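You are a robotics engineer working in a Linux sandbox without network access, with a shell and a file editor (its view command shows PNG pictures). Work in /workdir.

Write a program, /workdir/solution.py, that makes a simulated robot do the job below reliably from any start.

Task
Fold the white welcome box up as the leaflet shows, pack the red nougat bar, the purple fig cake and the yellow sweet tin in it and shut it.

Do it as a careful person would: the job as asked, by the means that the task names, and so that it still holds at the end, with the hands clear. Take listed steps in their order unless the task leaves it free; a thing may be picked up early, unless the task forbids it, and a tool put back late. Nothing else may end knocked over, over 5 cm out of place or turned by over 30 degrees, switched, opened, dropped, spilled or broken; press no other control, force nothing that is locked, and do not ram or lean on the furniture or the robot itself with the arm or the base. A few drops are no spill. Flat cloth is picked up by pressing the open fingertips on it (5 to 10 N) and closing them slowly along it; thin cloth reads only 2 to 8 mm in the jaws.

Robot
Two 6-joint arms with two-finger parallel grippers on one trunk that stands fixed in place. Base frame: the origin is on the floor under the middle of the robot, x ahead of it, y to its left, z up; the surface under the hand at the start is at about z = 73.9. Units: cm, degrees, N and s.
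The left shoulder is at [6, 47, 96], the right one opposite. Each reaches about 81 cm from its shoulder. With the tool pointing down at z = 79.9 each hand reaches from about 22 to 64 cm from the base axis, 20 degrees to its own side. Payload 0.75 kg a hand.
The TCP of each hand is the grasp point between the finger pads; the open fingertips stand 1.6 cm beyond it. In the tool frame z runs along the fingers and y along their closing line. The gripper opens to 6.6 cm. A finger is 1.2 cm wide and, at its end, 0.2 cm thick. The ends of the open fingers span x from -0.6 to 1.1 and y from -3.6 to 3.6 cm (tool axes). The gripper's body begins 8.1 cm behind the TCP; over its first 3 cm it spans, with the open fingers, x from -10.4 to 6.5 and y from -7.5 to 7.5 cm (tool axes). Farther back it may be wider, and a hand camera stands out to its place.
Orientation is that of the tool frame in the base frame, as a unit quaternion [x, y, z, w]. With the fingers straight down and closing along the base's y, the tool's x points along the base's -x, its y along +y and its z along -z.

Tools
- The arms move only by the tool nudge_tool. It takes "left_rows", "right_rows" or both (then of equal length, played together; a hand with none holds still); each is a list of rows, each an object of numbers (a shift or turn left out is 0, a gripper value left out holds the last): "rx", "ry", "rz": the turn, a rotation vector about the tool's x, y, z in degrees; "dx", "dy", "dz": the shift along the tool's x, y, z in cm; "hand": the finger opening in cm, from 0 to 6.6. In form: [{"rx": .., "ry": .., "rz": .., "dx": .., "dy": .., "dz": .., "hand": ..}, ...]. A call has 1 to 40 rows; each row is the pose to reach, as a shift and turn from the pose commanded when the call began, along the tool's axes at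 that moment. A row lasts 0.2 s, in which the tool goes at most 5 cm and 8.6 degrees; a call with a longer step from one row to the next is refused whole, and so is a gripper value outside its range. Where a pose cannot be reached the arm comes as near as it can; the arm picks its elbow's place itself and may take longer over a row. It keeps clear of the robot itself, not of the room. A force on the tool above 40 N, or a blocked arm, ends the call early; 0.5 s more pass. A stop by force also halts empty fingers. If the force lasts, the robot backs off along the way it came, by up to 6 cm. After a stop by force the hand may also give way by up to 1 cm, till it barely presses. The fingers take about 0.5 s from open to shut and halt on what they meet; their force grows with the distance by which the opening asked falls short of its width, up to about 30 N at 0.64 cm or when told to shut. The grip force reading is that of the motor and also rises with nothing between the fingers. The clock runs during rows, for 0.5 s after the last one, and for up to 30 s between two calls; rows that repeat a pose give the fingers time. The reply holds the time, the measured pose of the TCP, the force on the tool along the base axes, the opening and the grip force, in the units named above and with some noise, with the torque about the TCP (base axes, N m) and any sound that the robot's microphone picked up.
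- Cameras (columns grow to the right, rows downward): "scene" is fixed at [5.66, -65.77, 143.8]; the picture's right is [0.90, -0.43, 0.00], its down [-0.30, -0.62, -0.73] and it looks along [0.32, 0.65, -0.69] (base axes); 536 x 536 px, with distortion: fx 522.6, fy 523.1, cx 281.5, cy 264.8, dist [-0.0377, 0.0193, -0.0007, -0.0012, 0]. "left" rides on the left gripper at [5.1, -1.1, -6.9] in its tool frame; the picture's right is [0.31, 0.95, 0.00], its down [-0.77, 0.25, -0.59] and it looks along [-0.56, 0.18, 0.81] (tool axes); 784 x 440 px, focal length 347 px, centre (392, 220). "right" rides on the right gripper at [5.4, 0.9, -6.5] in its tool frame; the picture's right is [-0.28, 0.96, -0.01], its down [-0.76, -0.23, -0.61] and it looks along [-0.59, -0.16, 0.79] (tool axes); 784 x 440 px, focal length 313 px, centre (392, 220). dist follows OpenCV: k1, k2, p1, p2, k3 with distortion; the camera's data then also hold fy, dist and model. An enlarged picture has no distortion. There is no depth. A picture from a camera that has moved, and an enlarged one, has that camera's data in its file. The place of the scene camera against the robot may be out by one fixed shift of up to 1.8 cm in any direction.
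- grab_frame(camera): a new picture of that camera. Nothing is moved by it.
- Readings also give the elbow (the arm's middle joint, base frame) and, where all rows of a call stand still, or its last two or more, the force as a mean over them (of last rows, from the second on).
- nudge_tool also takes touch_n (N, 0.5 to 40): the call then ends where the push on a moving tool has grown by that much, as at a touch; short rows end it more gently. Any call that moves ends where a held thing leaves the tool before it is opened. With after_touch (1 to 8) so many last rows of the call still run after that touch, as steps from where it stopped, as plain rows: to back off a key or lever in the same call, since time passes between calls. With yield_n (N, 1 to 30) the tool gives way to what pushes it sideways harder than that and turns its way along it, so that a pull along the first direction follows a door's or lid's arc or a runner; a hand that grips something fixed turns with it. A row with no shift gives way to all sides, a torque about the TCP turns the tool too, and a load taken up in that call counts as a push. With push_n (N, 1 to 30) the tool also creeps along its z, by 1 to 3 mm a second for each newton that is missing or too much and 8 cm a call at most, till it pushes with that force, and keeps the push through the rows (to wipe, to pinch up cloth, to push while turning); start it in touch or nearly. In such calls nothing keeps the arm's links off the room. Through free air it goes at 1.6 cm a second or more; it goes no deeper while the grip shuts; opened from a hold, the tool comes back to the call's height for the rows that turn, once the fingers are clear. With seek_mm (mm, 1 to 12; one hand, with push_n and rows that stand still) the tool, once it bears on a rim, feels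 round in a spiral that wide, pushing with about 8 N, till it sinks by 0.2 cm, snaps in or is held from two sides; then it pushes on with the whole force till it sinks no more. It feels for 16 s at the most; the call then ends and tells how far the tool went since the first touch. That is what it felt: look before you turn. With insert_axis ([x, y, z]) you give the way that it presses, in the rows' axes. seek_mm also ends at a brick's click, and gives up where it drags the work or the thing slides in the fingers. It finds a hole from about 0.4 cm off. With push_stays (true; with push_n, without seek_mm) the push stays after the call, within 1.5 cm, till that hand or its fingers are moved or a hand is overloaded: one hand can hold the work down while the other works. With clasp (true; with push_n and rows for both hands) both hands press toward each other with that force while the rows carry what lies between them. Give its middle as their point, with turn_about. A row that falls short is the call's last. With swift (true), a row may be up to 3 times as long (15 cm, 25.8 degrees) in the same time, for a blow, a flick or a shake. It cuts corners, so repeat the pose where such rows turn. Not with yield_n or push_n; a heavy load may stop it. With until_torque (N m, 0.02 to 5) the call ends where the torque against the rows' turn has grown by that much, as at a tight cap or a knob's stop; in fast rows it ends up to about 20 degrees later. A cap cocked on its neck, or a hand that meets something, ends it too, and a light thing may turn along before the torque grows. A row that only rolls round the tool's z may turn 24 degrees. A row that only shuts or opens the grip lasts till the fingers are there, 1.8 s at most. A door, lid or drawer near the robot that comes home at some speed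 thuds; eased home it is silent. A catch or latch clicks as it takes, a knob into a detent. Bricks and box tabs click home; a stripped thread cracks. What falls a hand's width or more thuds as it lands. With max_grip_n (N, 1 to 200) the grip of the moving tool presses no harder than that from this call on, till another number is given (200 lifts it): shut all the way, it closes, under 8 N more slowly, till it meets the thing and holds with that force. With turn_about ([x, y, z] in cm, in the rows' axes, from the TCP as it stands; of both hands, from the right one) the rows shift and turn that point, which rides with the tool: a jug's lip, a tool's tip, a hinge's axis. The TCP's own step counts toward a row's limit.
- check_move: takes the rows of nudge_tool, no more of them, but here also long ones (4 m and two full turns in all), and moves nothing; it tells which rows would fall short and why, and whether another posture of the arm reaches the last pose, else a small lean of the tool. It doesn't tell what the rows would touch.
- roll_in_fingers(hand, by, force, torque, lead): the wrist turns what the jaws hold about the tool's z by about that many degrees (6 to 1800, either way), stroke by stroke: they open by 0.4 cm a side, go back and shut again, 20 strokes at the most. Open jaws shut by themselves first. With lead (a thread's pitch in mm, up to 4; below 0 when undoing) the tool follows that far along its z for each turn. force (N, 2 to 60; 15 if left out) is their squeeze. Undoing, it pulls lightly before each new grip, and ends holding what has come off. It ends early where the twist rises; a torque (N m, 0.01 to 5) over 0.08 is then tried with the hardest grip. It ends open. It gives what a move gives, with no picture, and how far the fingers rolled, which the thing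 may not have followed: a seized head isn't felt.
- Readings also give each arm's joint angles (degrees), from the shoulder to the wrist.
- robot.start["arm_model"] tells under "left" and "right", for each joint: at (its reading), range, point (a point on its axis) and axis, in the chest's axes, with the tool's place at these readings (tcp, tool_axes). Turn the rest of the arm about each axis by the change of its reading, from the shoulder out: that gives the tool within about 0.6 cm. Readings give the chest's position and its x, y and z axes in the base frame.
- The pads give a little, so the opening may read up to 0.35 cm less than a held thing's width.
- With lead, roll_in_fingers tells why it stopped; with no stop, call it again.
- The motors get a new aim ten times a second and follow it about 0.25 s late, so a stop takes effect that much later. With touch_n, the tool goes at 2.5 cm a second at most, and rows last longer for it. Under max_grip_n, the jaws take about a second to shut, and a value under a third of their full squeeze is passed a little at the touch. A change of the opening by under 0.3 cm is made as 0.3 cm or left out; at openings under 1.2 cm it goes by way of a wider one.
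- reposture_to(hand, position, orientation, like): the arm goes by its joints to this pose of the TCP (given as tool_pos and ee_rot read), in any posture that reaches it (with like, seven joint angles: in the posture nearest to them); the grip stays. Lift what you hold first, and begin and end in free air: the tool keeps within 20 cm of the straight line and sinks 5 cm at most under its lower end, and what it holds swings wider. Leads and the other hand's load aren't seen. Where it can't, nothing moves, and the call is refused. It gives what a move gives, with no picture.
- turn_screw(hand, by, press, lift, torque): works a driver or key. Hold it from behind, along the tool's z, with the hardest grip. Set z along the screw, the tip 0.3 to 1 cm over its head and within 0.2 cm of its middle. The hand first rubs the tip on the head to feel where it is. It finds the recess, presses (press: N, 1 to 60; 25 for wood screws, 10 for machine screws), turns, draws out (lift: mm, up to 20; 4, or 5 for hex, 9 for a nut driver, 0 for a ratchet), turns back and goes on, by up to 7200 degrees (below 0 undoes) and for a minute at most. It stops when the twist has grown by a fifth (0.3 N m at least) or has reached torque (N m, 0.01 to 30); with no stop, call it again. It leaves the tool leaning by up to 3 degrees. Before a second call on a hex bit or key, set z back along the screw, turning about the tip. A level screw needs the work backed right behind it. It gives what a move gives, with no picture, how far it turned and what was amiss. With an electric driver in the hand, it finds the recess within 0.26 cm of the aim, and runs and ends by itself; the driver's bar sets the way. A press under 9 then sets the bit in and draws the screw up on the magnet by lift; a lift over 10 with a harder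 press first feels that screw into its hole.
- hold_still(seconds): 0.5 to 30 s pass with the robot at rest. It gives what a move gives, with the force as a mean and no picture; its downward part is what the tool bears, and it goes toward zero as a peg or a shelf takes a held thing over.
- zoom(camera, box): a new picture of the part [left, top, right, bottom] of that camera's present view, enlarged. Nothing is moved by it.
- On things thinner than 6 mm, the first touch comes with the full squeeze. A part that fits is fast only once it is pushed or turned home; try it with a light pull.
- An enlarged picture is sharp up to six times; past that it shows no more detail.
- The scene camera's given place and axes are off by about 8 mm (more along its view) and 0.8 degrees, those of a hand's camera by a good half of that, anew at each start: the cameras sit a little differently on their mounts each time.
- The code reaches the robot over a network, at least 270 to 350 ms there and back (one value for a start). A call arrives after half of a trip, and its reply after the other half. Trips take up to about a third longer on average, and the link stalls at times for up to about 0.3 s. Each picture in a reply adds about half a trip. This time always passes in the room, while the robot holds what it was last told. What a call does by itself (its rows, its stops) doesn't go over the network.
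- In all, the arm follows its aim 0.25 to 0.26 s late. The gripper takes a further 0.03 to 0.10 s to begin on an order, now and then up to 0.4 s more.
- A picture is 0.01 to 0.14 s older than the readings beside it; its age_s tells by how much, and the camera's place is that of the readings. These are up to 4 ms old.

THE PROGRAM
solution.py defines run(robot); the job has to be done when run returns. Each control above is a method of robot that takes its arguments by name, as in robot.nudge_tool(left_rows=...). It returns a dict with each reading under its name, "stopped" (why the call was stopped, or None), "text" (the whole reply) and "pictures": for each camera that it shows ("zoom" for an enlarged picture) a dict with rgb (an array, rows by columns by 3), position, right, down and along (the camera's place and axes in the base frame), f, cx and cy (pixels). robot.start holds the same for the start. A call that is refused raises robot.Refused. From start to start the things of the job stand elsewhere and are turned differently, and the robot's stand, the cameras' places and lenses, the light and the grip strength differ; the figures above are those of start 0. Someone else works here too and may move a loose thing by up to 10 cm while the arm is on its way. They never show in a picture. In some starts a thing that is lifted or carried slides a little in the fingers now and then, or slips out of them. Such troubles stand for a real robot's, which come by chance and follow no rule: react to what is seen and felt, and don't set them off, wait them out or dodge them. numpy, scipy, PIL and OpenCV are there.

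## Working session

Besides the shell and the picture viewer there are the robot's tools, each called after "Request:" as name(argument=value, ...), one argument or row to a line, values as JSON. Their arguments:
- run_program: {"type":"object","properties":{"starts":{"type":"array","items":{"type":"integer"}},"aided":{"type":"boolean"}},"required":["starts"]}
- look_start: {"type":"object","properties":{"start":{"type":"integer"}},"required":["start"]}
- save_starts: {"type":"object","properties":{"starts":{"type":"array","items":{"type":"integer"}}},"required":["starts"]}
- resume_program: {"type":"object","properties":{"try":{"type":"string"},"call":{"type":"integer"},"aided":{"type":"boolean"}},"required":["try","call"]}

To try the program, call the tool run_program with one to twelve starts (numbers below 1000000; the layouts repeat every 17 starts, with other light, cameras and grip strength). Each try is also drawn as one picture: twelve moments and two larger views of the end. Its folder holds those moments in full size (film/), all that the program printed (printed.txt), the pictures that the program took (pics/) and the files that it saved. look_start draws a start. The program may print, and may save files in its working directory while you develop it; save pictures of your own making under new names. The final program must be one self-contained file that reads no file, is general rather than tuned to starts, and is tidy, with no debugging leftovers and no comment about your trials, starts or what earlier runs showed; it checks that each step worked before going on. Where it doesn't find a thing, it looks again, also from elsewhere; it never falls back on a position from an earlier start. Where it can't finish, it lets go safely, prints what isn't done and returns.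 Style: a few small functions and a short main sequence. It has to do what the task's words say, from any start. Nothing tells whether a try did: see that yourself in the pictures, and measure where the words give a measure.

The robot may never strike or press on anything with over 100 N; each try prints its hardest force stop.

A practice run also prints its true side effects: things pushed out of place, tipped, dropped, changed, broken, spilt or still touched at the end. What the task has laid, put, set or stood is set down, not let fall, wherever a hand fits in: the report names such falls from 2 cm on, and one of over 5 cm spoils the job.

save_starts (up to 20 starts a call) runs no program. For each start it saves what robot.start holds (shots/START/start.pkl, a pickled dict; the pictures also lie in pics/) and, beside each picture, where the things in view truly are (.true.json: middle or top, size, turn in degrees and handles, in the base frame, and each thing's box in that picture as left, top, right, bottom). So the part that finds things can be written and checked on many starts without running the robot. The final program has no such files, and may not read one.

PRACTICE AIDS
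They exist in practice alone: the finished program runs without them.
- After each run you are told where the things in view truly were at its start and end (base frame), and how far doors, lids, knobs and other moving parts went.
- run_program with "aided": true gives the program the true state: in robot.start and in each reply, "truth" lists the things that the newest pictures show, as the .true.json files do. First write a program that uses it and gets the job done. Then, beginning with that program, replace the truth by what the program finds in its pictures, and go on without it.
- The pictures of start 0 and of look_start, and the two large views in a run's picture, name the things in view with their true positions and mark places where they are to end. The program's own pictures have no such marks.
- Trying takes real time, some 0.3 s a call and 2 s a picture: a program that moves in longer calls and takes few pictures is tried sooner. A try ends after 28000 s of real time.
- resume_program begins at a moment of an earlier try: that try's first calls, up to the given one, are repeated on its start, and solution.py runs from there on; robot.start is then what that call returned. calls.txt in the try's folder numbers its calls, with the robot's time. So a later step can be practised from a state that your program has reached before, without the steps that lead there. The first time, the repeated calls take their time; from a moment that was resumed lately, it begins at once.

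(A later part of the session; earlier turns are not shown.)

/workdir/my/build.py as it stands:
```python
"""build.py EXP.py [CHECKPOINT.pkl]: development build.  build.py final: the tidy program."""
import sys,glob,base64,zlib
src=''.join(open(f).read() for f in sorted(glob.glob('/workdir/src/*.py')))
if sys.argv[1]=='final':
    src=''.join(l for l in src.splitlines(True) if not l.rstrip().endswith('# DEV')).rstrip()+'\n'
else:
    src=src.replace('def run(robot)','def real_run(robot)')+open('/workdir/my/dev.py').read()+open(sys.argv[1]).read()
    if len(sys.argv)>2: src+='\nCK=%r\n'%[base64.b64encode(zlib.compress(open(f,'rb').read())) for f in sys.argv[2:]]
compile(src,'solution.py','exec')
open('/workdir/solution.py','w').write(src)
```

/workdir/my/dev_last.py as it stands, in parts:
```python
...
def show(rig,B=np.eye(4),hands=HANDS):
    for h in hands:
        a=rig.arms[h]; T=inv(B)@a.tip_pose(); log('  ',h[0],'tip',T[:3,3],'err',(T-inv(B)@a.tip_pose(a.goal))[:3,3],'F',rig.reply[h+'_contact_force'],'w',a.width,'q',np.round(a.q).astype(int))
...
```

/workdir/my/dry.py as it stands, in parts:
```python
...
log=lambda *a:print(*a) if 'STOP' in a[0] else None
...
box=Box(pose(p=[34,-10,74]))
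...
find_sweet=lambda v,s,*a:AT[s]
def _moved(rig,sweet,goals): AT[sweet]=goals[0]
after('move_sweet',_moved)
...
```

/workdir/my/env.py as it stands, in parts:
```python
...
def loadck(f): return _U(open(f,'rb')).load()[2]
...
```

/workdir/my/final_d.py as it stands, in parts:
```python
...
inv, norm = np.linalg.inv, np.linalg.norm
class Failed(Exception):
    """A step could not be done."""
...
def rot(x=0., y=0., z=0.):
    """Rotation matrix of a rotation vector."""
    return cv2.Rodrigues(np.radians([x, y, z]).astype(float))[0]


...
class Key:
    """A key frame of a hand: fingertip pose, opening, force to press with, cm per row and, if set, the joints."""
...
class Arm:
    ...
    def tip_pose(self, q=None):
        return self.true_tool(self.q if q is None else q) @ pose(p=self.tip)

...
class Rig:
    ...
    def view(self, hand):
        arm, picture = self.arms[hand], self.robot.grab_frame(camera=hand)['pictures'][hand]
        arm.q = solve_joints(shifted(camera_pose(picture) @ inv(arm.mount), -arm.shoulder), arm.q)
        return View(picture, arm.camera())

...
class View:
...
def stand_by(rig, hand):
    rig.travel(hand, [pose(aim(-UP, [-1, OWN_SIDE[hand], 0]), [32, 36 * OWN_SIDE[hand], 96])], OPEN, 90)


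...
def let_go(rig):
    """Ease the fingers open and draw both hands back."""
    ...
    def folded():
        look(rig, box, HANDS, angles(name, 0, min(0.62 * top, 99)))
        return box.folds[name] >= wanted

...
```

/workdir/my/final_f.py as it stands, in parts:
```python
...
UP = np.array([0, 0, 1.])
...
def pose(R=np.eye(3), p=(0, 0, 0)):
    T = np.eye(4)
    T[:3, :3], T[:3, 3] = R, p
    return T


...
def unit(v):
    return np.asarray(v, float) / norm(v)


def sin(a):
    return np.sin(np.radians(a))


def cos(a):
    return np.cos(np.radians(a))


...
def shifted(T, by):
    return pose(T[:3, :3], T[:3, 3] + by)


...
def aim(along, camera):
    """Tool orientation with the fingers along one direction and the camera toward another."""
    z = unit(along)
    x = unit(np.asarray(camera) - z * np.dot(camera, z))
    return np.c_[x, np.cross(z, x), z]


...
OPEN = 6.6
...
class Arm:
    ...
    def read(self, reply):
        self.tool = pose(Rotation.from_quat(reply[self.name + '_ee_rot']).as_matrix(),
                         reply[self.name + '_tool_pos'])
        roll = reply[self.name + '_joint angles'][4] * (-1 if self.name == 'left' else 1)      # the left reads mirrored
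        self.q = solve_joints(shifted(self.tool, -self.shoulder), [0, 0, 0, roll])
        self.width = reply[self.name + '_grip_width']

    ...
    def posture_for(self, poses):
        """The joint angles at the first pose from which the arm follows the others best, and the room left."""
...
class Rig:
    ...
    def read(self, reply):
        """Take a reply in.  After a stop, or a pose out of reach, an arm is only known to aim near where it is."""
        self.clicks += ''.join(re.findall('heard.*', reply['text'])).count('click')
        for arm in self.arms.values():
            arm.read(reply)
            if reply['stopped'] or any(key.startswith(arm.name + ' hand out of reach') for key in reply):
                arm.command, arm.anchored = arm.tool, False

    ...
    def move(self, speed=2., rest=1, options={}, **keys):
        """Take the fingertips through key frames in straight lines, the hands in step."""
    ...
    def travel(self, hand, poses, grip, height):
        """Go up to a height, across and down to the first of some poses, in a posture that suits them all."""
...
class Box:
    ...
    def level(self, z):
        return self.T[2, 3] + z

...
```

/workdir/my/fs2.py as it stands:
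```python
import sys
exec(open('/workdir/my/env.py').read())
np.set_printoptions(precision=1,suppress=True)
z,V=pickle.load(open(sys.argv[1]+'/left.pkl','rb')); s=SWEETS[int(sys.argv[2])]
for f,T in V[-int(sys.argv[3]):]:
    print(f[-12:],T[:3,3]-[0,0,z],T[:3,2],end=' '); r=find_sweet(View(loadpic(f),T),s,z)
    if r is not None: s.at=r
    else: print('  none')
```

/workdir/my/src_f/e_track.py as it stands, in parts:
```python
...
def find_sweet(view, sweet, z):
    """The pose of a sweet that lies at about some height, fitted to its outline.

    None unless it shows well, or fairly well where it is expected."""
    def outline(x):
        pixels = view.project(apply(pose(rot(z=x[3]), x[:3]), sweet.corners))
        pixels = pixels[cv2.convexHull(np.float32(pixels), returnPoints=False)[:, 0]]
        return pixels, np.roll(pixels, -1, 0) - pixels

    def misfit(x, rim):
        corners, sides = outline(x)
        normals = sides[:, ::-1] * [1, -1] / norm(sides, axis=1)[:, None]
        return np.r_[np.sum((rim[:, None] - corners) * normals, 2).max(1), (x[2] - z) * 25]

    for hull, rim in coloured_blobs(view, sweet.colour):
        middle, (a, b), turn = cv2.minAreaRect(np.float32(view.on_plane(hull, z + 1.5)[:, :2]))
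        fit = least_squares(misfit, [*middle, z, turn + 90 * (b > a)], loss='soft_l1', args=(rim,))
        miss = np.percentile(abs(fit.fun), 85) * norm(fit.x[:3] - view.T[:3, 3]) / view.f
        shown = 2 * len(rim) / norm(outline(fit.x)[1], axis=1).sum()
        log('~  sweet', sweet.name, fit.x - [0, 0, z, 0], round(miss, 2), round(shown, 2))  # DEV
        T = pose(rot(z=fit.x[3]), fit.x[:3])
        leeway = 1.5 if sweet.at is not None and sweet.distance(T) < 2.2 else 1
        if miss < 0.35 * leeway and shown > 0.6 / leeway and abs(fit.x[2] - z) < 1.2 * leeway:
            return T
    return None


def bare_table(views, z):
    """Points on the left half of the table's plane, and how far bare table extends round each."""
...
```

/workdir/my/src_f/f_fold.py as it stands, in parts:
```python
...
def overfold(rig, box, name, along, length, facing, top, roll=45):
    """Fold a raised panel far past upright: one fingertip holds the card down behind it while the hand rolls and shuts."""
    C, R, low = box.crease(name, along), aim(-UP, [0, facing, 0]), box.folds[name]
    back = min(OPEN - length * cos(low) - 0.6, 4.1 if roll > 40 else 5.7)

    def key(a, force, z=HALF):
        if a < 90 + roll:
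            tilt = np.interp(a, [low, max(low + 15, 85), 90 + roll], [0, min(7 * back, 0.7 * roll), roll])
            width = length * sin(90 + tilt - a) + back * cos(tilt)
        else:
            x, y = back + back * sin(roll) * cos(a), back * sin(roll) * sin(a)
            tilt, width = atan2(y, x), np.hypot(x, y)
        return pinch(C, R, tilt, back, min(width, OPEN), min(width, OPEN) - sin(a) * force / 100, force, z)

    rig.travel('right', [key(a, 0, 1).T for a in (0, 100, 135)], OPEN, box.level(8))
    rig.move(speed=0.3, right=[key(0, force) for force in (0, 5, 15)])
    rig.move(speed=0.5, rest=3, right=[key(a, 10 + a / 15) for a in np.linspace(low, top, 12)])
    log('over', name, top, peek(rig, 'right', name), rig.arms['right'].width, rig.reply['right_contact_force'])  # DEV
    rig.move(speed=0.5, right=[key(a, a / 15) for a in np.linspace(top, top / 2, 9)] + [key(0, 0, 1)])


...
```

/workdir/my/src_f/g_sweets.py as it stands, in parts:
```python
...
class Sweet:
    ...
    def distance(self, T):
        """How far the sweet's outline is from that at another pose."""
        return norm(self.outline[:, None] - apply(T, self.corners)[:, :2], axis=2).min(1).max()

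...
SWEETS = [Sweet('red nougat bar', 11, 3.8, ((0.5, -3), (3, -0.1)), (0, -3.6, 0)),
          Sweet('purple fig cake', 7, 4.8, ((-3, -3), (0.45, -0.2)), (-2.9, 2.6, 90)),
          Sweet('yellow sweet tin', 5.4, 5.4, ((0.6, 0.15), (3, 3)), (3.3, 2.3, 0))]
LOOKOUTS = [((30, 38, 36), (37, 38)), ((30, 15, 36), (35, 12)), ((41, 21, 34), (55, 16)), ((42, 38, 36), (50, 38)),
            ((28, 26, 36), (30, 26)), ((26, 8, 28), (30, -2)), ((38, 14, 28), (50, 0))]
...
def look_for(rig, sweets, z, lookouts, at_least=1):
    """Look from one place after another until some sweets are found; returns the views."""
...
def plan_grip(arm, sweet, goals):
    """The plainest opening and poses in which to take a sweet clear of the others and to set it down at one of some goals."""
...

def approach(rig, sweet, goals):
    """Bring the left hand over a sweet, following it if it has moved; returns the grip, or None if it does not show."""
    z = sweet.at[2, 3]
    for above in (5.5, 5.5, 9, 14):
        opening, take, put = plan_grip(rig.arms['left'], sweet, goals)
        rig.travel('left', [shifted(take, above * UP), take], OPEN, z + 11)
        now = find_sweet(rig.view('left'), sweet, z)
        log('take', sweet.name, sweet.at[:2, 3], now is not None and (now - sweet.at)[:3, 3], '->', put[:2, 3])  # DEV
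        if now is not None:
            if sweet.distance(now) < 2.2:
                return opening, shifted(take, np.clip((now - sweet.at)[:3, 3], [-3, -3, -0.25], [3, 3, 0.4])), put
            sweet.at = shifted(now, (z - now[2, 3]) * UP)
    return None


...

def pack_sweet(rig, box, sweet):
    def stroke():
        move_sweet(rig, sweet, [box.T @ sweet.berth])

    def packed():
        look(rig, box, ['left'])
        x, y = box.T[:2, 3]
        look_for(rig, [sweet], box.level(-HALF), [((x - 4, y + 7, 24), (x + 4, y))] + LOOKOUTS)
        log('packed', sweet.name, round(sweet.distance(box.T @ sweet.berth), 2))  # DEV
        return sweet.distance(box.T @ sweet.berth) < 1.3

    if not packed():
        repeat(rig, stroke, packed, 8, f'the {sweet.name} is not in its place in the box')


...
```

View /workdir/my/m.png

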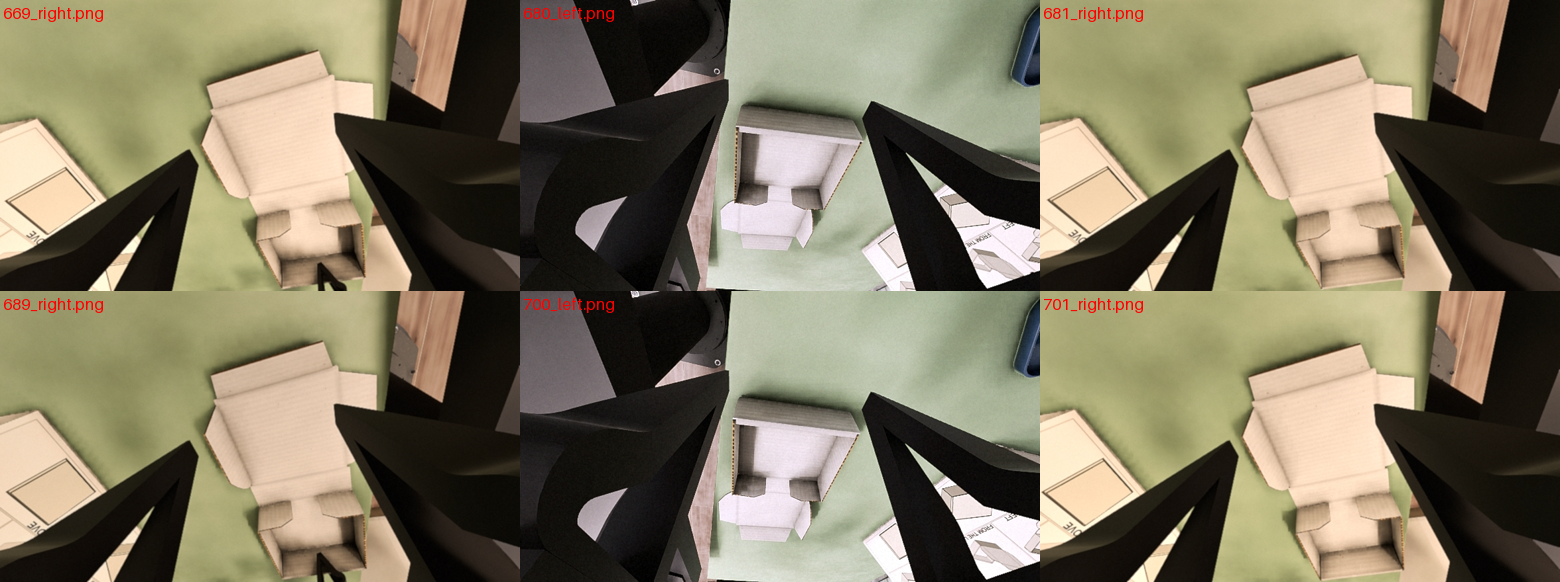

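```bash
cd /workdir && python3 - <<'E'
s=open('src/e_track.py').read()
old="""        fit = least_squares(misfit, [*middle, z, turn + 90 * (b > a)], loss='soft_l1', args=(rim,))
"""
new="""        turn += 90 * (b > a)
        hidden = max(sweet.length - max(a, b), 0) * np.array([cos(turn), sin(turn)])      # either end may be out of sight
        fit = min((least_squares(misfit, [*middle + end * hidden, z, turn], loss='soft_l1', args=(rim,)) for end in (-0.5, 0.5)),
                  key=lambda fit: fit.cost)
"""
assert old in s; open('src/e_track.py','w').write(s.replace(old,new))
s=open('src/f_fold.py').read()
old="""    rig.travel('right', [key(a, 0, 1).T for a in (0, 100, 135)], OPEN, box.level(8))
    rig.move(speed=0.3, right=[key(0, force) for force in (0, 5, 15)])
"""
new="""    outside = shifted(key(0, 0, 1).T, 1.2 * C[:3, 0])   # the finger comes down well clear of the panel's edge
    rig.travel('right', [outside] + [key(a, 0, 1).T for a in (0, 100, 135)], OPEN, box.level(8))
    rig.move(speed=0.3, right=[key(0, 0, 1)] * 2 + [key(0, force) for force in (0, 5, 15)])
"""
assert old in s; open('src/f_fold.py','w').write(s.replace(old,new))
E
python3 my/fs2.py runs/097_start619 0 6 | grep png | cut -c1-13,50-
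python3 - <<'E'
exec(open('/workdir/my/env.py').read())
rig=loadck('runs/078_start212/ck_0.pkl')[0]; a=rig.arms['left']
u=unit([51.3,-51.4,0])
for lean in (24,35,42,48):
    R=aim(-UP*cos(lean)+u*sin(lean),-u)
    print(lean,[(d,round(a.posture_for([shifted(pose(R,[6,47,74.7]+u*d),8*UP),pose(R,[6,47,74.7]+u*d)])[1]),round(a.posture_for([shifted(pose(R,[6,47,74.7]+u*d),13*UP)])[1])) for d in (66,68,70,71,72,73,74,75)])
print(a.limits[2],a.limits[1],a.shoulder)
E
```

```text
626_left.png  sweet red nougat bar [ 33.2  32.1   0.2 149.6] 0.09 0.98
628_left.png  sweet red nougat bar [ 29.1  35.4   0.1 149.7] 0.01 0.35
630_left.png  sweet red nougat bar [ 29.1  35.4   0.1 149.7] 0.02 0.35
632_left.png  sweet red nougat bar [ 29.1  35.5   0.2 149.6] 0.01 0.43
634_left.png  sweet red nougat bar [ 29.1  35.4   0.5 149.8] 0.02 0.48
645_left.png  sweet red nougat bar [ 39.9  -7.7   4.  101.6] 2.1 1.22
24 [(66, 9, 12), (68, 3, 6), (70, -9, -2), (71, -9, -2), (72, -9, -2), (73, -9, -2), (74, -9, -2), (75, -9, -2)]
35 [(66, 12, 12), (68, 12, 12), (70, 6, 12), (71, 3, 12), (72, -1, 6), (73, -11, -2), (74, -11, -2), (75, -11, -2)]
42 [(66, 12, 12), (68, 12, 12), (70, 10, 12), (71, 7, 12), (72, 5, 12), (73, 2, 12), (74, -3, 7), (75, -13, -2)]
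48 [(66, 12, 12), (68, 12, 12), (70, 11, 12), (71, 9, 12), (72, 7, 12), (73, 5, 12), (74, 2, 12), (75, -2, 10)]
[  2. 178.] [-104.   70.] [ 6. 47. 96.]
```

```bash
cd /workdir && python3 - <<'E'
s=open('src/g_sweets.py').read()
i,j=s.index('def approach('),s.index('def pack_sweet(')
new='''def approach(rig, hand, sweet, goals):
    """Bring a hand over a sweet, following it if it has moved; returns the grip, or None if it does not show."""
    z = sweet.at[2, 3]
    for above in (5.5, 5.5, 9, 14):
        opening, take, put = plan_grip(rig.arms[hand], sweet, goals)
        rig.travel(hand, [shifted(take, above * UP), take], OPEN, z + 11)
        now = find_sweet(rig.view(hand), sweet, z)
        log('take', sweet.name, sweet.at[:2, 3], now is not None and (now - sweet.at)[:3, 3], '->', put[:2, 3])  # DEV
        if now is not None:
            if sweet.distance(now) < 2.2:
                return opening, shifted(take, np.clip((now - sweet.at)[:3, 3], [-3, -3, -0.25], [3, 3, 0.4])), put
            sweet.at = shifted(now, (z - now[2, 3]) * UP)
    return None


def move_sweet(rig, hand, sweet, goals):
    """Take a sweet gently to one of some poses, unless it is missed or slips out."""
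    arm, grip = rig.arms[hand], approach(rig, hand, sweet, goals)
    if grip is None:
        return
    opening, take, put = grip
    rig.move(speed=1, **{hand: [Key(shifted(take, 2.5 * UP), opening), take]})
    rig.move(rest=8, options={'max_grip_n': 4.5}, **{hand: Key(take, 0)})
    log('gripped', arm.width, rig.reply[hand + '_grip_force'], (arm.tip_pose() - take)[:3, 3])  # DEV
    rig.carrying = True
    goal = min(goals, key=lambda goal: abs(goal[:3, 0] @ put[:3, 1]))
    for T, end in ((shifted(put, 0.1 * UP), goal), (take, sweet.at)):     # if the way is barred, it goes back to where it was
        with suppress(Stopped):
            if abs(arm.width - sweet.width) < 0.7:
                rig.travel(hand, [shifted(T, 2 * UP), T], 0, sweet.at[2, 3] + 13)
                rig.move(speed=0.6, **{hand: T})
                sweet.at = end
            break
    rig.carrying, arm.grip, T = False, arm.width, arm.tip_pose()
    rig.move(options={'max_grip_n': 200}, **{hand: [Key(T, arm.width + 0.9)] * 3 + [shifted(T, 6 * UP)]})


def out_of_the_way(points):
    """How far points lie outside the part of the table that the folding needs."""
    x, y = points[..., 0], points[..., 1]
    return np.maximum(y - 25, np.minimum(x - 48, y - 14))


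def set_aside(rig, sweet, grid, room):
    """Take a sweet to a bare spot out of the way; one that is too far for the left hand is brought nearer by the right."""
    def reach(hand, points=grid):
        return norm(points[..., :2] - rig.arms[hand].shoulder[:2], axis=-1)

    def goals(room, handy):
        merit = np.minimum(room, sweet.length / 3 + 3.3) - 0.02 * norm(grid[..., :2] - [33, 30], axis=2)
        spot = grid[np.unravel_index((merit * (handy & (grid[..., 0] > 28))).argmax(), merit.shape)]
        return [pose(rot(z=turn), spot) for turn in range(0, 180, 30)]

    if reach('left', sweet.at[:3, 3]) < FAR:
        move_sweet(rig, 'left', sweet, goals(np.minimum(room, out_of_the_way(grid)), reach('left') < 58))
    else:
        stand_by(rig, 'left')
        move_sweet(rig, 'right', sweet, goals(room, (reach('left') < FAR - 2) & (reach('right') < 66)))
        stand_by(rig, 'right')


def clear_table(rig, z):
    """Set those sweets aside that lie where the box is to be folded."""
    for _ in range(10):
        views = look_for(rig, SWEETS, z, LOOKOUTS, 3)
        in_the_way = [sweet for sweet in SWEETS if out_of_the_way(sweet.outline).min() < -1 or sweet.at[0, 3] < 26]
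        if not in_the_way:
            return
        try:
            set_aside(rig, in_the_way[0], *bare_table(views, z))
        except Stopped:
            let_go(rig)
    raise Failed('the sweets cannot be set aside')


'''
new=new.replace("if reach('left', sweet.at[:3, 3]) < FAR:","if reach('left', sweet.at[:3, 3]) < max(FAR, reach('right', sweet.at[:3, 3])):")
s=s[:i]+new+s[j:]
s=s.replace("move_sweet(rig, sweet, [box.T","move_sweet(rig, 'left', sweet, [box.T")
s=s.replace("LOOKOUTS = [","FAR = 68                                        # from the shoulder, for a hand to take a sweet\nLOOKOUTS = [")
open('src/g_sweets.py','w').write(s)
E
sed -i 's/def _moved(rig,sweet,goals)/def _moved(rig,hand,sweet,goals)/' my/dry.py
cat my/st.sh; LIM=1.6 python3 my/dry.py 1 4 runs/078_start212/ck_0.pkl 2>&1| cut -c1-130 | grep 'overfold\|!!' | awk '!s[$0]++'; sed -n '/^def bare_table/,$p' src/e_track.py
```

```text
#!/bin/bash
# st.sh FIRST LAST [RUNDIR..] : dev build running stages FIRST..LAST (resume from one of the RUNDIRs' checkpoints)
cd /workdir; printf "def main(robot):\n    stages(robot,$1,$2)\n$EXTRA\n" > my/es.py; k=$(($1-1)); shift 2; cks=
for d in "$@"; do cks="$cks runs/$d/ck_$k.pkl"; echo $d $(grep "CHECKPOINT $k" runs/$d/log.txt); done
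python3 my/build.py my/es.py $cks
fold_sides>fold_side>overfold r 21 body=1.0side+ 
fold_sides>fold_side>overfold r 18 body=1.0side+ 
crease_lid>crease_lid_panel>overfold r 20 body=1.1wing+ 
crease_lid>crease_lid_panel>overfold r 19 body=1.1wing+ 
crease_lid>crease_lid_panel>overfold r 29 body=1.0wing+ 
crease_lid>crease_lid_panel>overfold r 25 body=1.0wing+ 
crease_lid>crease_lid_panel>overfold r 32 body=0.4wing- 
crease_lid>crease_lid_panel>overfold r 29 body=0.4wing- 
def bare_table(views, z):
    """Points on the left half of the table's plane, and how far bare table extends round each."""
    grid = np.stack([*np.mgrid[15:70:0.5, 0:65:0.5], np.full((110, 130), z)], -1)
    middle, bare = norm(grid[..., :2] - [42, 25], axis=2) < 13, np.zeros(grid.shape[:2], bool)
    for view in views:
        pixels = view.project(grid)
        shown = view.shows(pixels)
        colour = sample(cv2.blur(view.tint, (3, 3)), pixels)
        if (shown & middle).any():
            bare |= shown & (abs(colour - np.median(colour[shown & middle], 0)) < [0.15, 0.045]).all(2)
    bare = cv2.medianBlur(np.uint8(np.pad(bare[1:-1, 1:-1], 1)), 3)
    return grid, cv2.distanceTransform(bare, cv2.DIST_L2, 5) / 2
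```

```bash
cd /workdir && EXTRA="PEEK=False;FAR=63" my/st.sh 0 7 && tail -c 200 solution.py | tail -4
```

```text
    log(tag,p,b.get('centre'),wrap(b.get('yaw',180)-180),*o)
def main(robot):
    stages(robot,0,7)
PEEK=False;FAR=63
```

Request:
run_program(
  starts=[620,605,607,619],
  aided=true,
)

```text
start 620: the program ran to its end; ended at 1898 s after 708 calls; force stops 0; side effects: none; picture: runs/099_start620/film.png
truly, at the start (base frame, cm): white welcome box middle [42.2, -15.2, 74.0], turned 146.0 degrees; red nougat bar middle [35.0, 7.5, 74.8], turned 68.0 degrees; white welcome box inside top [42.1, -15.3, 74.1], turned 146.0 degrees; purple fig cake middle [44.7, 17.9, 74.8], turned 172.0 degrees; yellow sweet tin middle [44.7, 10.7, 74.8], turned -64.0 degrees; white welcome box back wall middle [35.9, -24.5, 74.0], turned to -0.0 degrees (shut 90.0, open 0.0); white welcome box left back ear middle [44.7, -30.5, 74.0], turned to 0.0 degrees (shut 90.0, open 0.0); white welcome box right back ear middle [27.1, -18.4, 74.0], turned to 0.0 degrees (shut 90.0, open 0.0); white welcome box left side middle [51.1, -21.3, 74.0], turned to -0.0 degrees (shut 90.0, open 0.0); white welcome box right side middle [33.4, -9.1, 74.0], turned to 0.0 degrees (shut 90.0, open 0.0); white welcome box lid middle [29.8, -33.3, 74.0], turned to 0.0 degrees (shut 90.0, open 0.0); white welcome box left lid wing middle [37.6, -39.0, 74.0], turned to 0.0 degrees (shut 90.0, open 0.0); white welcome box right lid wing middle [21.7, -28.1, 74.0], turned to 0.0 degrees (shut 90.0, open 0.0); white welcome box front wall middle [48.6, -5.9, 74.0], turned to -0.0 degrees (shut 90.0, open 0.0); white welcome box left front ear middle [57.4, -12.0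, 74.0], turned to -0.0 degrees (shut 90.0, open 0.0); white welcome box right front ear middle [39.7, 0.1, 74.0], turned to -0.0 degrees (shut 90.0, open 0.0)
truly, at the end (base frame, cm): white welcome box wall top middle [35.8, 10.2, 79.1], turned to 85.5 degrees (shut 90.0, open 0.0); white welcome box front wall middle [35.8, 10.5, 76.5], turned to 89.5 degrees (shut 90.0, open 0.0); white welcome box inner wall middle [35.8, 9.8, 76.6], turned to 93.6 degrees (shut 90.0, open 0.0); white welcome box lid middle [36.1, 1.2, 78.7], turned to 94.6 degrees (shut 90.0, open 0.0); white welcome box right side middle [27.9, 1.6, 76.5], turned to 90.0 degrees (shut 90.0, open 0.0); white welcome box right lid wing middle [28.6, 1.2, 76.8], turned to 95.8 degrees (shut 90.0, open 0.0); white welcome box left lid wing middle [43.6, 1.6, 76.8], turned to 96.5 degrees (shut 90.0, open 0.0); white welcome box left side middle [44.2, 2.1, 76.5], turned to 89.7 degrees (shut 90.0, open 0.0); white welcome box back wall middle [36.3, -6.9, 76.5], turned to 87.7 degrees (shut 90.0, open 0.0); tennis ball middle [64.0, 20.6, 77.5], turned 125.0 degrees; blue trinket dish middle [64.0, 20.6, 74.8], turned -55.0 degrees; box leaflet middle [77.7, -19.3, 87.1], turned -96.0 degrees
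truly, parts that move: white welcome box back wall turns from 90 (shut) to 0 (open) degrees: -0 at the start, -8.8 to 90.5 on the way, 87.7 at the end; white welcome box left back ear turns from 90 (shut) to 0 (open) degrees: 0 at the start, -15.8 to 159.6 on the way, 89.5 at the end; white welcome box right back ear turns from 90 (shut) to 0 (open) degrees: 0 at the start, -26.3 to 154 on the way, 89.5 at the end; white welcome box left side turns from 90 (shut) to 0 (open) degrees: -0 at the start, -0.2 to 141.2 on the way, 89.7 at the end; white welcome box right side turns from 90 (shut) to 0 (open) degrees: 0 at the start, 0 to 145.8 on the way, 90 at the end; white welcome box lid turns from 90 (shut) to 0 (open) degrees: 0 at the start, -5.8 to 94.7 on the way, 94.6 at the end; white welcome box left lid wing turns from 90 (shut) to 0 (open) degrees: 0 at the start, 0 to 172 on the way, 96.5 at the end; white welcome box right lid wing turns from 90 (shut) to 0 (open) degrees: 0 at the start, 0 to 172 on the way, 95.8 at the end

start 605: the program ran to its end; ended at 1847 s after 710 calls; force stops 0; side effects: none; picture: runs/099_start605/film.png
truly, at the start (base frame, cm): white welcome box middle [30.9, -18.3, 74.8], turned 141.0 degrees; red nougat bar middle [50.1, 22.8, 75.6], turned 39.0 degrees; white welcome box inside top [30.8, -18.4, 75.0], turned 141.0 degrees; purple fig cake middle [43.3, 8.0, 75.7], turned 11.0 degrees; yellow sweet tin middle [48.7, -1.2, 75.7], turned 70.0 degrees; white welcome box left side middle [39.2, -25.0, 74.8], turned to -0.0 degrees (shut 90.0, open 0.0); white welcome box front wall middle [38.0, -9.6, 74.8], turned to -0.0 degrees (shut 90.0, open 0.0); white welcome box left front ear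 middle [46.3, -16.3, 74.8], turned to -0.0 degrees (shut 90.0, open 0.0); white welcome box wall top middle [39.8, -7.3, 74.8], turned to -0.0 degrees (shut 90.0, open 0.0); white welcome box inner wall middle [41.6, -5.1, 74.8], turned to -0.0 degrees (shut 90.0, open 0.0); white welcome box left back ear middle [32.1, -33.7, 74.8], turned to 0.0 degrees (shut 90.0, open 0.0); white welcome box back wall middle [23.8, -27.0, 74.8], turned to -0.0 degrees (shut 90.0, open 0.0); white welcome box right front ear middle [29.7, -2.8, 74.8], turned to -0.0 degrees (shut 90.0, open 0.0); box leaflet middle [54.4, -41.0, 87.9], turned -139.0 degrees; white welcome box lid middle [17.1, -35.3, 74.8], turned to 0.0 degrees (shut 90.0, open 0.0); white welcome box left lid wing middle [24.4, -41.7, 74.8], turned to 0.0 degrees (shut 90.0, open 0.0)
truly, at the end (base frame, cm): white welcome box wall top middle [36.3, 9.8, 79.9], turned to 88.0 degrees (shut 90.0, open 0.0); white welcome box front wall middle [36.3, 10.2, 77.4], turned to 89.4 degrees (shut 90.0, open 0.0); white welcome box inner wall middle [36.3, 9.4, 77.4], turned to 91.2 degrees (shut 90.0, open 0.0); white welcome box lid flap middle [36.3, 9.0, 77.1], turned to 85.1 degrees (shut 90.0, open 0.0); white welcome box lid middle [36.5, 0.8, 79.6], turned to 94.6 degrees (shut 90.0, open 0.0); white welcome box right side middle [28.3, 1.2, 77.4], turned to 89.6 degrees (shut 90.0, open 0.0); white welcome box right lid wing middle [29.0, 0.8, 77.6], turned to 95.0 degrees (shut 90.0, open 0.0); box leaflet middle [58.3, -43.3, 87.9], turned -132.0 degrees; white welcome box left lid wing middle [44.1, 1.2, 77.6], turned to 93.7 degrees (shut 90.0, open 0.0); white welcome box left side middle [44.7, 1.7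, 77.4], turned to 89.6 degrees (shut 90.0, open 0.0); white welcome box back wall middle [36.8, -7.3, 77.4], turned to 87.7 degrees (shut 90.0, open 0.0); tennis ball middle [70.4, 8.6, 78.4], turned 7.0 degrees; blue trinket dish middle [70.4, 8.6, 75.7], turned -173.0 degrees
truly, parts that move: white welcome box left side turns from 90 (shut) to 0 (open) degrees: -0 at the start, -0.1 to 131.8 on the way, 89.6 at the end; white welcome box front wall turns from 90 (shut) to 0 (open) degrees: -0 at the start, -0 to 90.6 on the way, 89.4 at the end; white welcome box left front ear turns from 90 (shut) to 0 (open) degrees: -0 at the start, -1.4 to 160.7 on the way, 89.6 at the end; white welcome box wall top turns from 90 (shut) to 0 (open) degrees: -0 at the start, -0.1 to 97.5 on the way, 88 at the end; white welcome box inner wall turns from 90 (shut) to 0 (open) degrees: -0 at the start, -0 to 100.5 on the way, 91.2 at the end; white welcome box left back ear turns from 90 (shut) to 0 (open) degrees: 0 at the start, 0 to 162.1 on the way, 89.6 at the end; white welcome box back wall turns from 90 (shut) to 0 (open) degrees: -0 at the start, -9.3 to 90.5 on the way, 87.7 at the end; white welcome box right front ear turns from 90 (shut) to 0 (open) degrees: -0 at the start, -11.3 to 161.1 on the way, 89.6 at the end

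start 607: the program ran to its end; ended at 1855 s after 676 calls; force stops 1, the hardest at 40 N; side effects: none; picture: runs/099_start607/film.png
truly, at the start (base frame, cm): white welcome box middle [32.3, -22.4, 73.5], turned -161.0 degrees; red nougat bar middle [23.7, 2.5, 74.3], turned 150.0 degrees; white welcome box inside top [32.3, -22.6, 73.7], turned -161.0 degrees; purple fig cake middle [34.0, 11.5, 74.4], turned 117.0 degrees; yellow sweet tin middle [47.8, -2.0, 74.4], turned -72.0 degrees; white welcome box left back ear middle [46.1, -29.5, 73.5], turned to 0.0 degrees (shut 90.0, open 0.0); white welcome box back wall middle [36.0, -33.1, 73.5], turned to -0.0 degrees (shut 90.0, open 0.0); white welcome box left lid wing middle [48.7, -40.3, 73.5], turned to 0.0 degrees (shut 90.0, open 0.0); white welcome box lid middle [39.4, -43.2, 73.5], turned to 0.0 degrees (shut 90.0, open 0.0); box leaflet middle [63.9, -41.5, 86.7], turned -84.0 degrees; tennis ball middle [49.9, 16.0, 77.1], turned 43.0 degrees; white welcome box left side middle [42.4, -18.9, 73.5], turned to -0.0 degrees (shut 90.0, open 0.0); white welcome box inner wall middle [26.8, -6.4, 73.5], turned to -0.0 degrees (shut 90.0, open 0.0); white welcome box left front ear middle [38.7, -8.3, 73.5], turned to -0.0 degrees (shut 90.0, open 0.0); white welcome box right back ear middle [25.8, -36.5, 73.5], turned to 0.0 degrees (shut 90.0, open 0.0); white welcome box wall top middle [27.7, -9.1, 73.5], turned to -0.0 degrees (shut 90.0, open 0.0)
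truly, at the end (base frame, cm): white welcome box wall top middle [35.7, 10.2, 78.7], turned to 88.2 degrees (shut 90.0, open 0.0); white welcome box right front ear middle [30.4, 10.1, 76.1], turned to 89.6 degrees (shut 90.0, open 0.0); white welcome box front wall middle [35.6, 10.6, 76.1], turned to 89.4 degrees (shut 90.0, open 0.0); white welcome box inner wall middle [35.7, 9.8, 76.2], turned to 91.0 degrees (shut 90.0, open 0.0); white welcome box lid flap middle [35.7, 9.4, 75.9], turned to 85.1 degrees (shut 90.0, open 0.0); white welcome box lid middle [35.9, 1.2, 78.3], turned to 94.6 degrees (shut 90.0, open 0.0); tennis ball middle [49.9, 16.0, 77.1], turned 43.0 degrees; white welcome box right side middle [27.7, 1.7, 76.1], turned to 89.7 degrees (shut 90.0, open 0.0); white welcome box right lid wing middle [28.3, 1.2, 76.3], turned to 93.5 degrees (shut 90.0, open 0.0); blue trinket dish middle [49.9, 16.0, 74.4], turned -137.0 degrees; white welcome box left lid wing middle [43.4, 1.6, 76.3], turned to 95.0 degrees (shut 90.0, open 0.0); white welcome box left side middle [44.0, 2.1, 76.1], turned to 89.6 degrees (shut 90.0, open 0.0); box leaflet middle [63.9, -41.5, 86.7], turned -84.0 degrees; white welcome box back wall middle [36.1, -6.9, 76.1], turned to 87.7 degrees (shut 90.0, open 0.0)
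truly, parts that move: white welcome box left back ear turns from 90 (shut) to 0 (open) degrees: 0 at the start, -7.8 to 161.9 on the way, 89.5 at the end; white welcome box back wall turns from 90 (shut) to 0 (open) degrees: -0 at the start, -9.9 to 90.5 on the way, 87.7 at the end; white welcome box left lid wing turns from 90 (shut) to 0 (open) degrees: 0 at the start, 0 to 172 on the way, 95 at the end; white welcome box lid turns from 90 (shut) to 0 (open) degrees: 0 at the start, -6.4 to 94.6 on the way, 94.6 at the end; white welcome box left side turns from 90 (shut) to 0 (open) degrees: -0 at the start, -0.2 to 138.4 on the way, 89.6 at the end; white welcome box inner wall turns from 90 (shut) to 0 (open) degrees: -0 at the start, -0.1 to 101 on the way, 91 at the end; white welcome box left front ear turns from 90 (shut) to 0 (open) degrees: -0 at the start, -6.5 to 163.3 on the way, 89.6 at the end; white welcome box right back ear turns from 90 (shut) to 0 (open) degrees: 0 at the start, -8.1 to 151.4 on the way, 89.5 at the end

start 619: the program ran to its end; ended at 1793 s after 668 calls; force stops 0; side effects: none; picture: runs/099_start619/film.png
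truly, at the start (base frame, cm): white welcome box middle [39.9, -21.7, 73.6], turned -158.0 degrees; red nougat bar middle [31.8, 19.9, 74.4], turned -54.0 degrees; white welcome box inside top [40.0, -21.9, 73.7], turned -158.0 degrees; purple fig cake middle [51.7, 19.6, 74.4], turned 109.0 degrees; yellow sweet tin middle [47.3, 7.5, 74.4], turned 78.0 degrees; white welcome box front wall middle [35.8, -11.3, 73.6], turned to -0.0 degrees (shut 90.0, open 0.0); white welcome box wall top middle [34.7, -8.6, 73.6], turned to -0.0 degrees (shut 90.0, open 0.0); white welcome box right side middle [30.0, -25.7, 73.6], turned to 0.0 degrees (shut 90.0, open 0.0); white welcome box left side middle [49.9, -17.8, 73.6], turned to -0.0 degrees (shut 90.0, open 0.0); white welcome box inner wall middle [33.7, -5.9, 73.6], turned to -0.0 degrees (shut 90.0, open 0.0); white welcome box right front ear middle [25.8, -15.2, 73.6], turned to -0.0 degrees (shut 90.0, open 0.0); white welcome box left front ear middle [45.7, -7.3, 73.6], turned to -0.0 degrees (shut 90.0, open 0.0); white welcome box back wall middle [44.1, -32.1, 73.6], turned to -0.0 degrees (shut 90.0, open 0.0); white welcome box right back ear middle [34.1, -36.0, 73.6], turned to 0.0 degrees (shut 90.0, open 0.0); white welcome box left back ear middle [54.0, -28.2, 73.6], turned to 0.0 degrees (shut 90.0, open 0.0); white welcome box lid middle [48.0, -42.1, 73.6], turned to 0.0 degrees (shut 90.0, open 0.0)
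truly, at the end (base frame, cm): white welcome box wall top middle [36.2, 10.6, 78.7], turned to 86.9 degrees (shut 90.0, open 0.0); white welcome box front wall middle [36.2, 11.0, 76.1], turned to 89.4 degrees (shut 90.0, open 0.0); white welcome box inner wall middle [36.2, 10.2, 76.2], turned to 92.3 degrees (shut 90.0, open 0.0); white welcome box lid middle [36.5, 1.6, 78.3], turned to 94.6 degrees (shut 90.0, open 0.0); white welcome box right side middle [28.3, 2.0, 76.1], turned to 89.6 degrees (shut 90.0, open 0.0); white welcome box right lid wing middle [29.0, 1.6, 76.4], turned to 94.9 degrees (shut 90.0, open 0.0); white welcome box left lid wing middle [43.9, 2.1, 76.4], turned to 97.1 degrees (shut 90.0, open 0.0); white welcome box left side middle [44.6, 2.6, 76.1], turned to 89.6 degrees (shut 90.0, open 0.0); white welcome box back wall middle [36.8, -6.5, 76.1], turned to 87.7 degrees (shut 90.0, open 0.0); tennis ball middle [68.1, 16.4, 77.1], turned 116.0 degrees; blue trinket dish middle [68.1, 16.4, 74.4], turned -64.0 degrees; box leaflet middle [78.0, -19.8, 86.7], turned -80.0 degrees
truly, parts that move: white welcome box front wall turns from 90 (shut) to 0 (open) degrees: -0 at the start, -0.5 to 90.6 on the way, 89.4 at the end; white welcome box wall top turns from 90 (shut) to 0 (open) degrees: -0 at the start, -0.1 to 96.9 on the way, 86.9 at the end; white welcome box right side turns from 90 (shut) to 0 (open) degrees: 0 at the start, -0.1 to 143.3 on the way, 89.6 at the end; white welcome box left side turns from 90 (shut) to 0 (open) degrees: -0 at the start, -0.3 to 140 on the way, 89.6 at the end; white welcome box inner wall turns from 90 (shut) to 0 (open) degrees: -0 at the start, -0 to 107.4 on the way, 92.3 at the end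; white welcome box right front ear turns from 90 (shut) to 0 (open) degrees: -0 at the start, -18.2 to 165.3 on the way, 89.6 at the end; white welcome box left front ear turns from 90 (shut) to 0 (open) degrees: -0 at the start, -11.1 to 164.7 on the way, 89.6 at the end; white welcome box back wall turns from 90 (shut) to 0 (open) degrees: -0 at the start, -8.6 to 90.5 on the way, 87.7 at the end
```

```bash
cd /workdir; for s in 605 607; do echo == $s; grep -m6 '^take\|^gripped' runs/099_start$s/log.txt | cut -c1-110; done; grep MOVED runs/099_start605/log.txt | cut -c1-90; grep -B1 -A1 'over flap' runs/099_start620/log.txt | cut -c1-110; for d in runs/099*; do grep -c '^over' $d/log.txt; done | tr '\n' ' '
```

```text
== 605
take red nougat bar [50.59 22.63] [ 0.17  0.21 -0.23] -> [49.  31.5]
gripped 3.75 4.5 [-0.15  0.08 -0.39]
take purple fig cake [43.88  7.84] [ 0.29  0.26 -0.46] -> [54. 24.]
gripped 4.71 5.2 [-0.12  0.02 -0.31]
take yellow sweet tin [48.84 -1.23] False -> [33.   12.65]
take yellow sweet tin [48.84 -1.23] False -> [33.   12.65]
== 607
take red nougat bar [24.58  2.39] [ 0.1   0.06 -0.04] -> [32.91 32.  ]
gripped 3.72 4.8 [-0.11  0.07 -0.17]
take purple fig cake [34.74 11.56] [ 0.21 -0.01 -0.12] -> [44.5 31. ]
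gripped 4.7 4.9 [-0.45 -0.21 -0.15]
take yellow sweet tin [48.72 -1.8 ] [0.17 0.37 0.28] -> [28.57 15.13]
gripped 5.28 5.7 [ 0.11 -0.   -0.16]
   !! MOVED box leaflet 115 [54.4, -41.0, 87.9] 161 [55.0, -41.6, 87.9]
   !! MOVED box leaflet 192 [55.0, -41.6, 87.9] 201 [55.3, -41.9, 87.9]
   !! MOVED box leaflet 204 [55.3, -41.9, 87.9] 213 [56.0, -42.5, 87.9]
   !! MOVED box leaflet 297 [56.1, -42.6, 87.9] 316 [57.0, -43.2, 87.9]
   !! MOVED box leaflet 606 [57.1, -43.4, 87.9] 620 [58.3, -43.3, 87.9]
  see #497 0.65 [35.72 -5.1 ] -0.9 err [ 0.8 -0.7] flap=34
over flap 106  3.02 [-8.9, -11.5, 21.0]
  see #509 0.67 [35.61 -5.22] -1.0 err [ 0.8 -0.7] flap=48
9 8 11 9 
```

```bash
cd /workdir && grep -n '^take\|^gripped\|~grip\|sweet yellow' runs/099_start605/log.txt | sed -n 10,32p | cut -c1-120; grep -n 'def fold_side' -A3 src/f_fold.py | head -3; awk '$1>=604 && $1<=622' runs/099_start605/forces.txt | cut -c1-100 | head -20
```

```text
33:gripped 4.71 5.2 [-0.12  0.02 -0.31]
37:~  sweet yellow sweet tin [ 48.84  -1.23   0.02 131.9 ] 0.15 1.01
40:~  sweet yellow sweet tin [ 65.88  10.59   7.59 181.28] 0.25 1.02
41:~grip yellow sweet tin 24 0 0 0 0
42:~  sweet yellow sweet tin [ 49.67   5.55   0.09 156.89] 0.05 0.33
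43:take yellow sweet tin [48.84 -1.23] False -> [33.   12.65]
44:~grip yellow sweet tin 24 0 0 0 0
45:~  sweet yellow sweet tin [ 49.67   5.54   0.09 156.66] 0.05 0.34
46:take yellow sweet tin [48.84 -1.23] False -> [33.   12.65]
47:~grip yellow sweet tin 24 0 0 0 0
48:~  sweet yellow sweet tin [ 49.67   5.56   0.03 155.57] 0.05 0.5
49:take yellow sweet tin [48.84 -1.23] False -> [33.   12.65]
50:~grip yellow sweet tin 24 0 0 0 0
51:~  sweet yellow sweet tin [ 49.74   5.55   0.15 155.97] 0.06 0.75
52:take yellow sweet tin [48.84 -1.23] [0.9  6.79 0.15] -> [33.   12.65]
56:~  sweet yellow sweet tin [ 49.1    5.74   0.02 176.7 ] 0.16 1.03
59:~  sweet yellow sweet tin [ 65.82  10.6    7.61 172.19] 0.24 1.03
60:~  sweet yellow sweet tin [49.43  5.8   0.02 94.78] 0.15 1.01
61:~grip yellow sweet tin 12 0 0 0 0
62:~  sweet yellow sweet tin [ 49.39   5.76  -0.18 167.03] 0.02 1.0
63:take yellow sweet tin [49.43  5.8 ] [-0.04 -0.04 -0.18] -> [58.58 44.45]
64:gripped 5.28 6.0 [-0.1   0.09 -0.41]
67:~  sweet yellow sweet tin [58.15 44.55  0.    6.63] 0.12 1.0
229:def fold_side(rig, box, sign):
230-    """Prise a side up, first by its back ear, and overfold it until it stands."""
231-    side, ear = (name + ('+' if sign > 0 else '-') for name in ('side', 'back ear'))
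604 travel:5<withdraw:6 7.4 -7.0 -2.0 -6.1 -3.2 -1.6
607 travel:5<take_side:4 -0.1 0.2 3.2 -7.0 -3.4 -2.5
608 travel:5<take_side:4 -4.9 7.1 4.1 -6.5 -3.0 -2.7
609 travel:5<take_side:4 -4.1 6.4 4.3 -7.3 -1.7 -1.7
610 take_side:5<raise_lid:19 -3.0 4.2 4.2 -6.0 -2.0 -2.7
611 travel:5<raise_lid:19 -2.5 3.2 4.0 0.2 -0.9 4.5
612 travel:5<raise_lid:19 -1.9 2.9 3.5 1.7 -0.9 3.5
613 travel:5<raise_lid:19 -2.5 3.2 4.1 -4.4 1.1 5.1
614 raise_lid:19<stages:4 -6.5 7.2 2.2 -4.9 0.6 5.9
615 raise_lid:19<stages:4 0.5 6.4 23.1 5.8 -2.1 -7.6
616 raise_lid:19<stages:4 -0.1 5.5 19.6 -5.6 -5.5 3.4
617 raise_lid:19<stages:4 0.4 5.6 19.5 1.0 0.6 -6.1
618 leave_side:3<raise_lid:19 4.6 -7.8 -7.1 1.0 0.7 -6.1
619 travel:5<withdraw:6 1.4 -2.4 -5.3 0.5 0.6 -6.4
620 travel:5<withdraw:6 1.3 -1.2 -6.7 0.3 1.2 -6.9
621 travel:5<withdraw:6 1.9 -0.9 -6.0 1.0 1.1 -7.0
622 travel:5<withdraw:6 1.9 -1.4 -6.5 1.8 -0.3 -5.5
```

```bash
cd /workdir && python3 my/build.py final && grep -n 'DEV\|[^.]log(\|peek\|seen(\| st(\|open(\|pickle' solution.py; grep -n '^FAR' solution.py; cp solution.py my/final_g.py && rm -rf my/src_g && cp -r src my/src_g
```

```text
1346:FAR = 68                                        # from the shoulder, for a hand to take a sweet
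```

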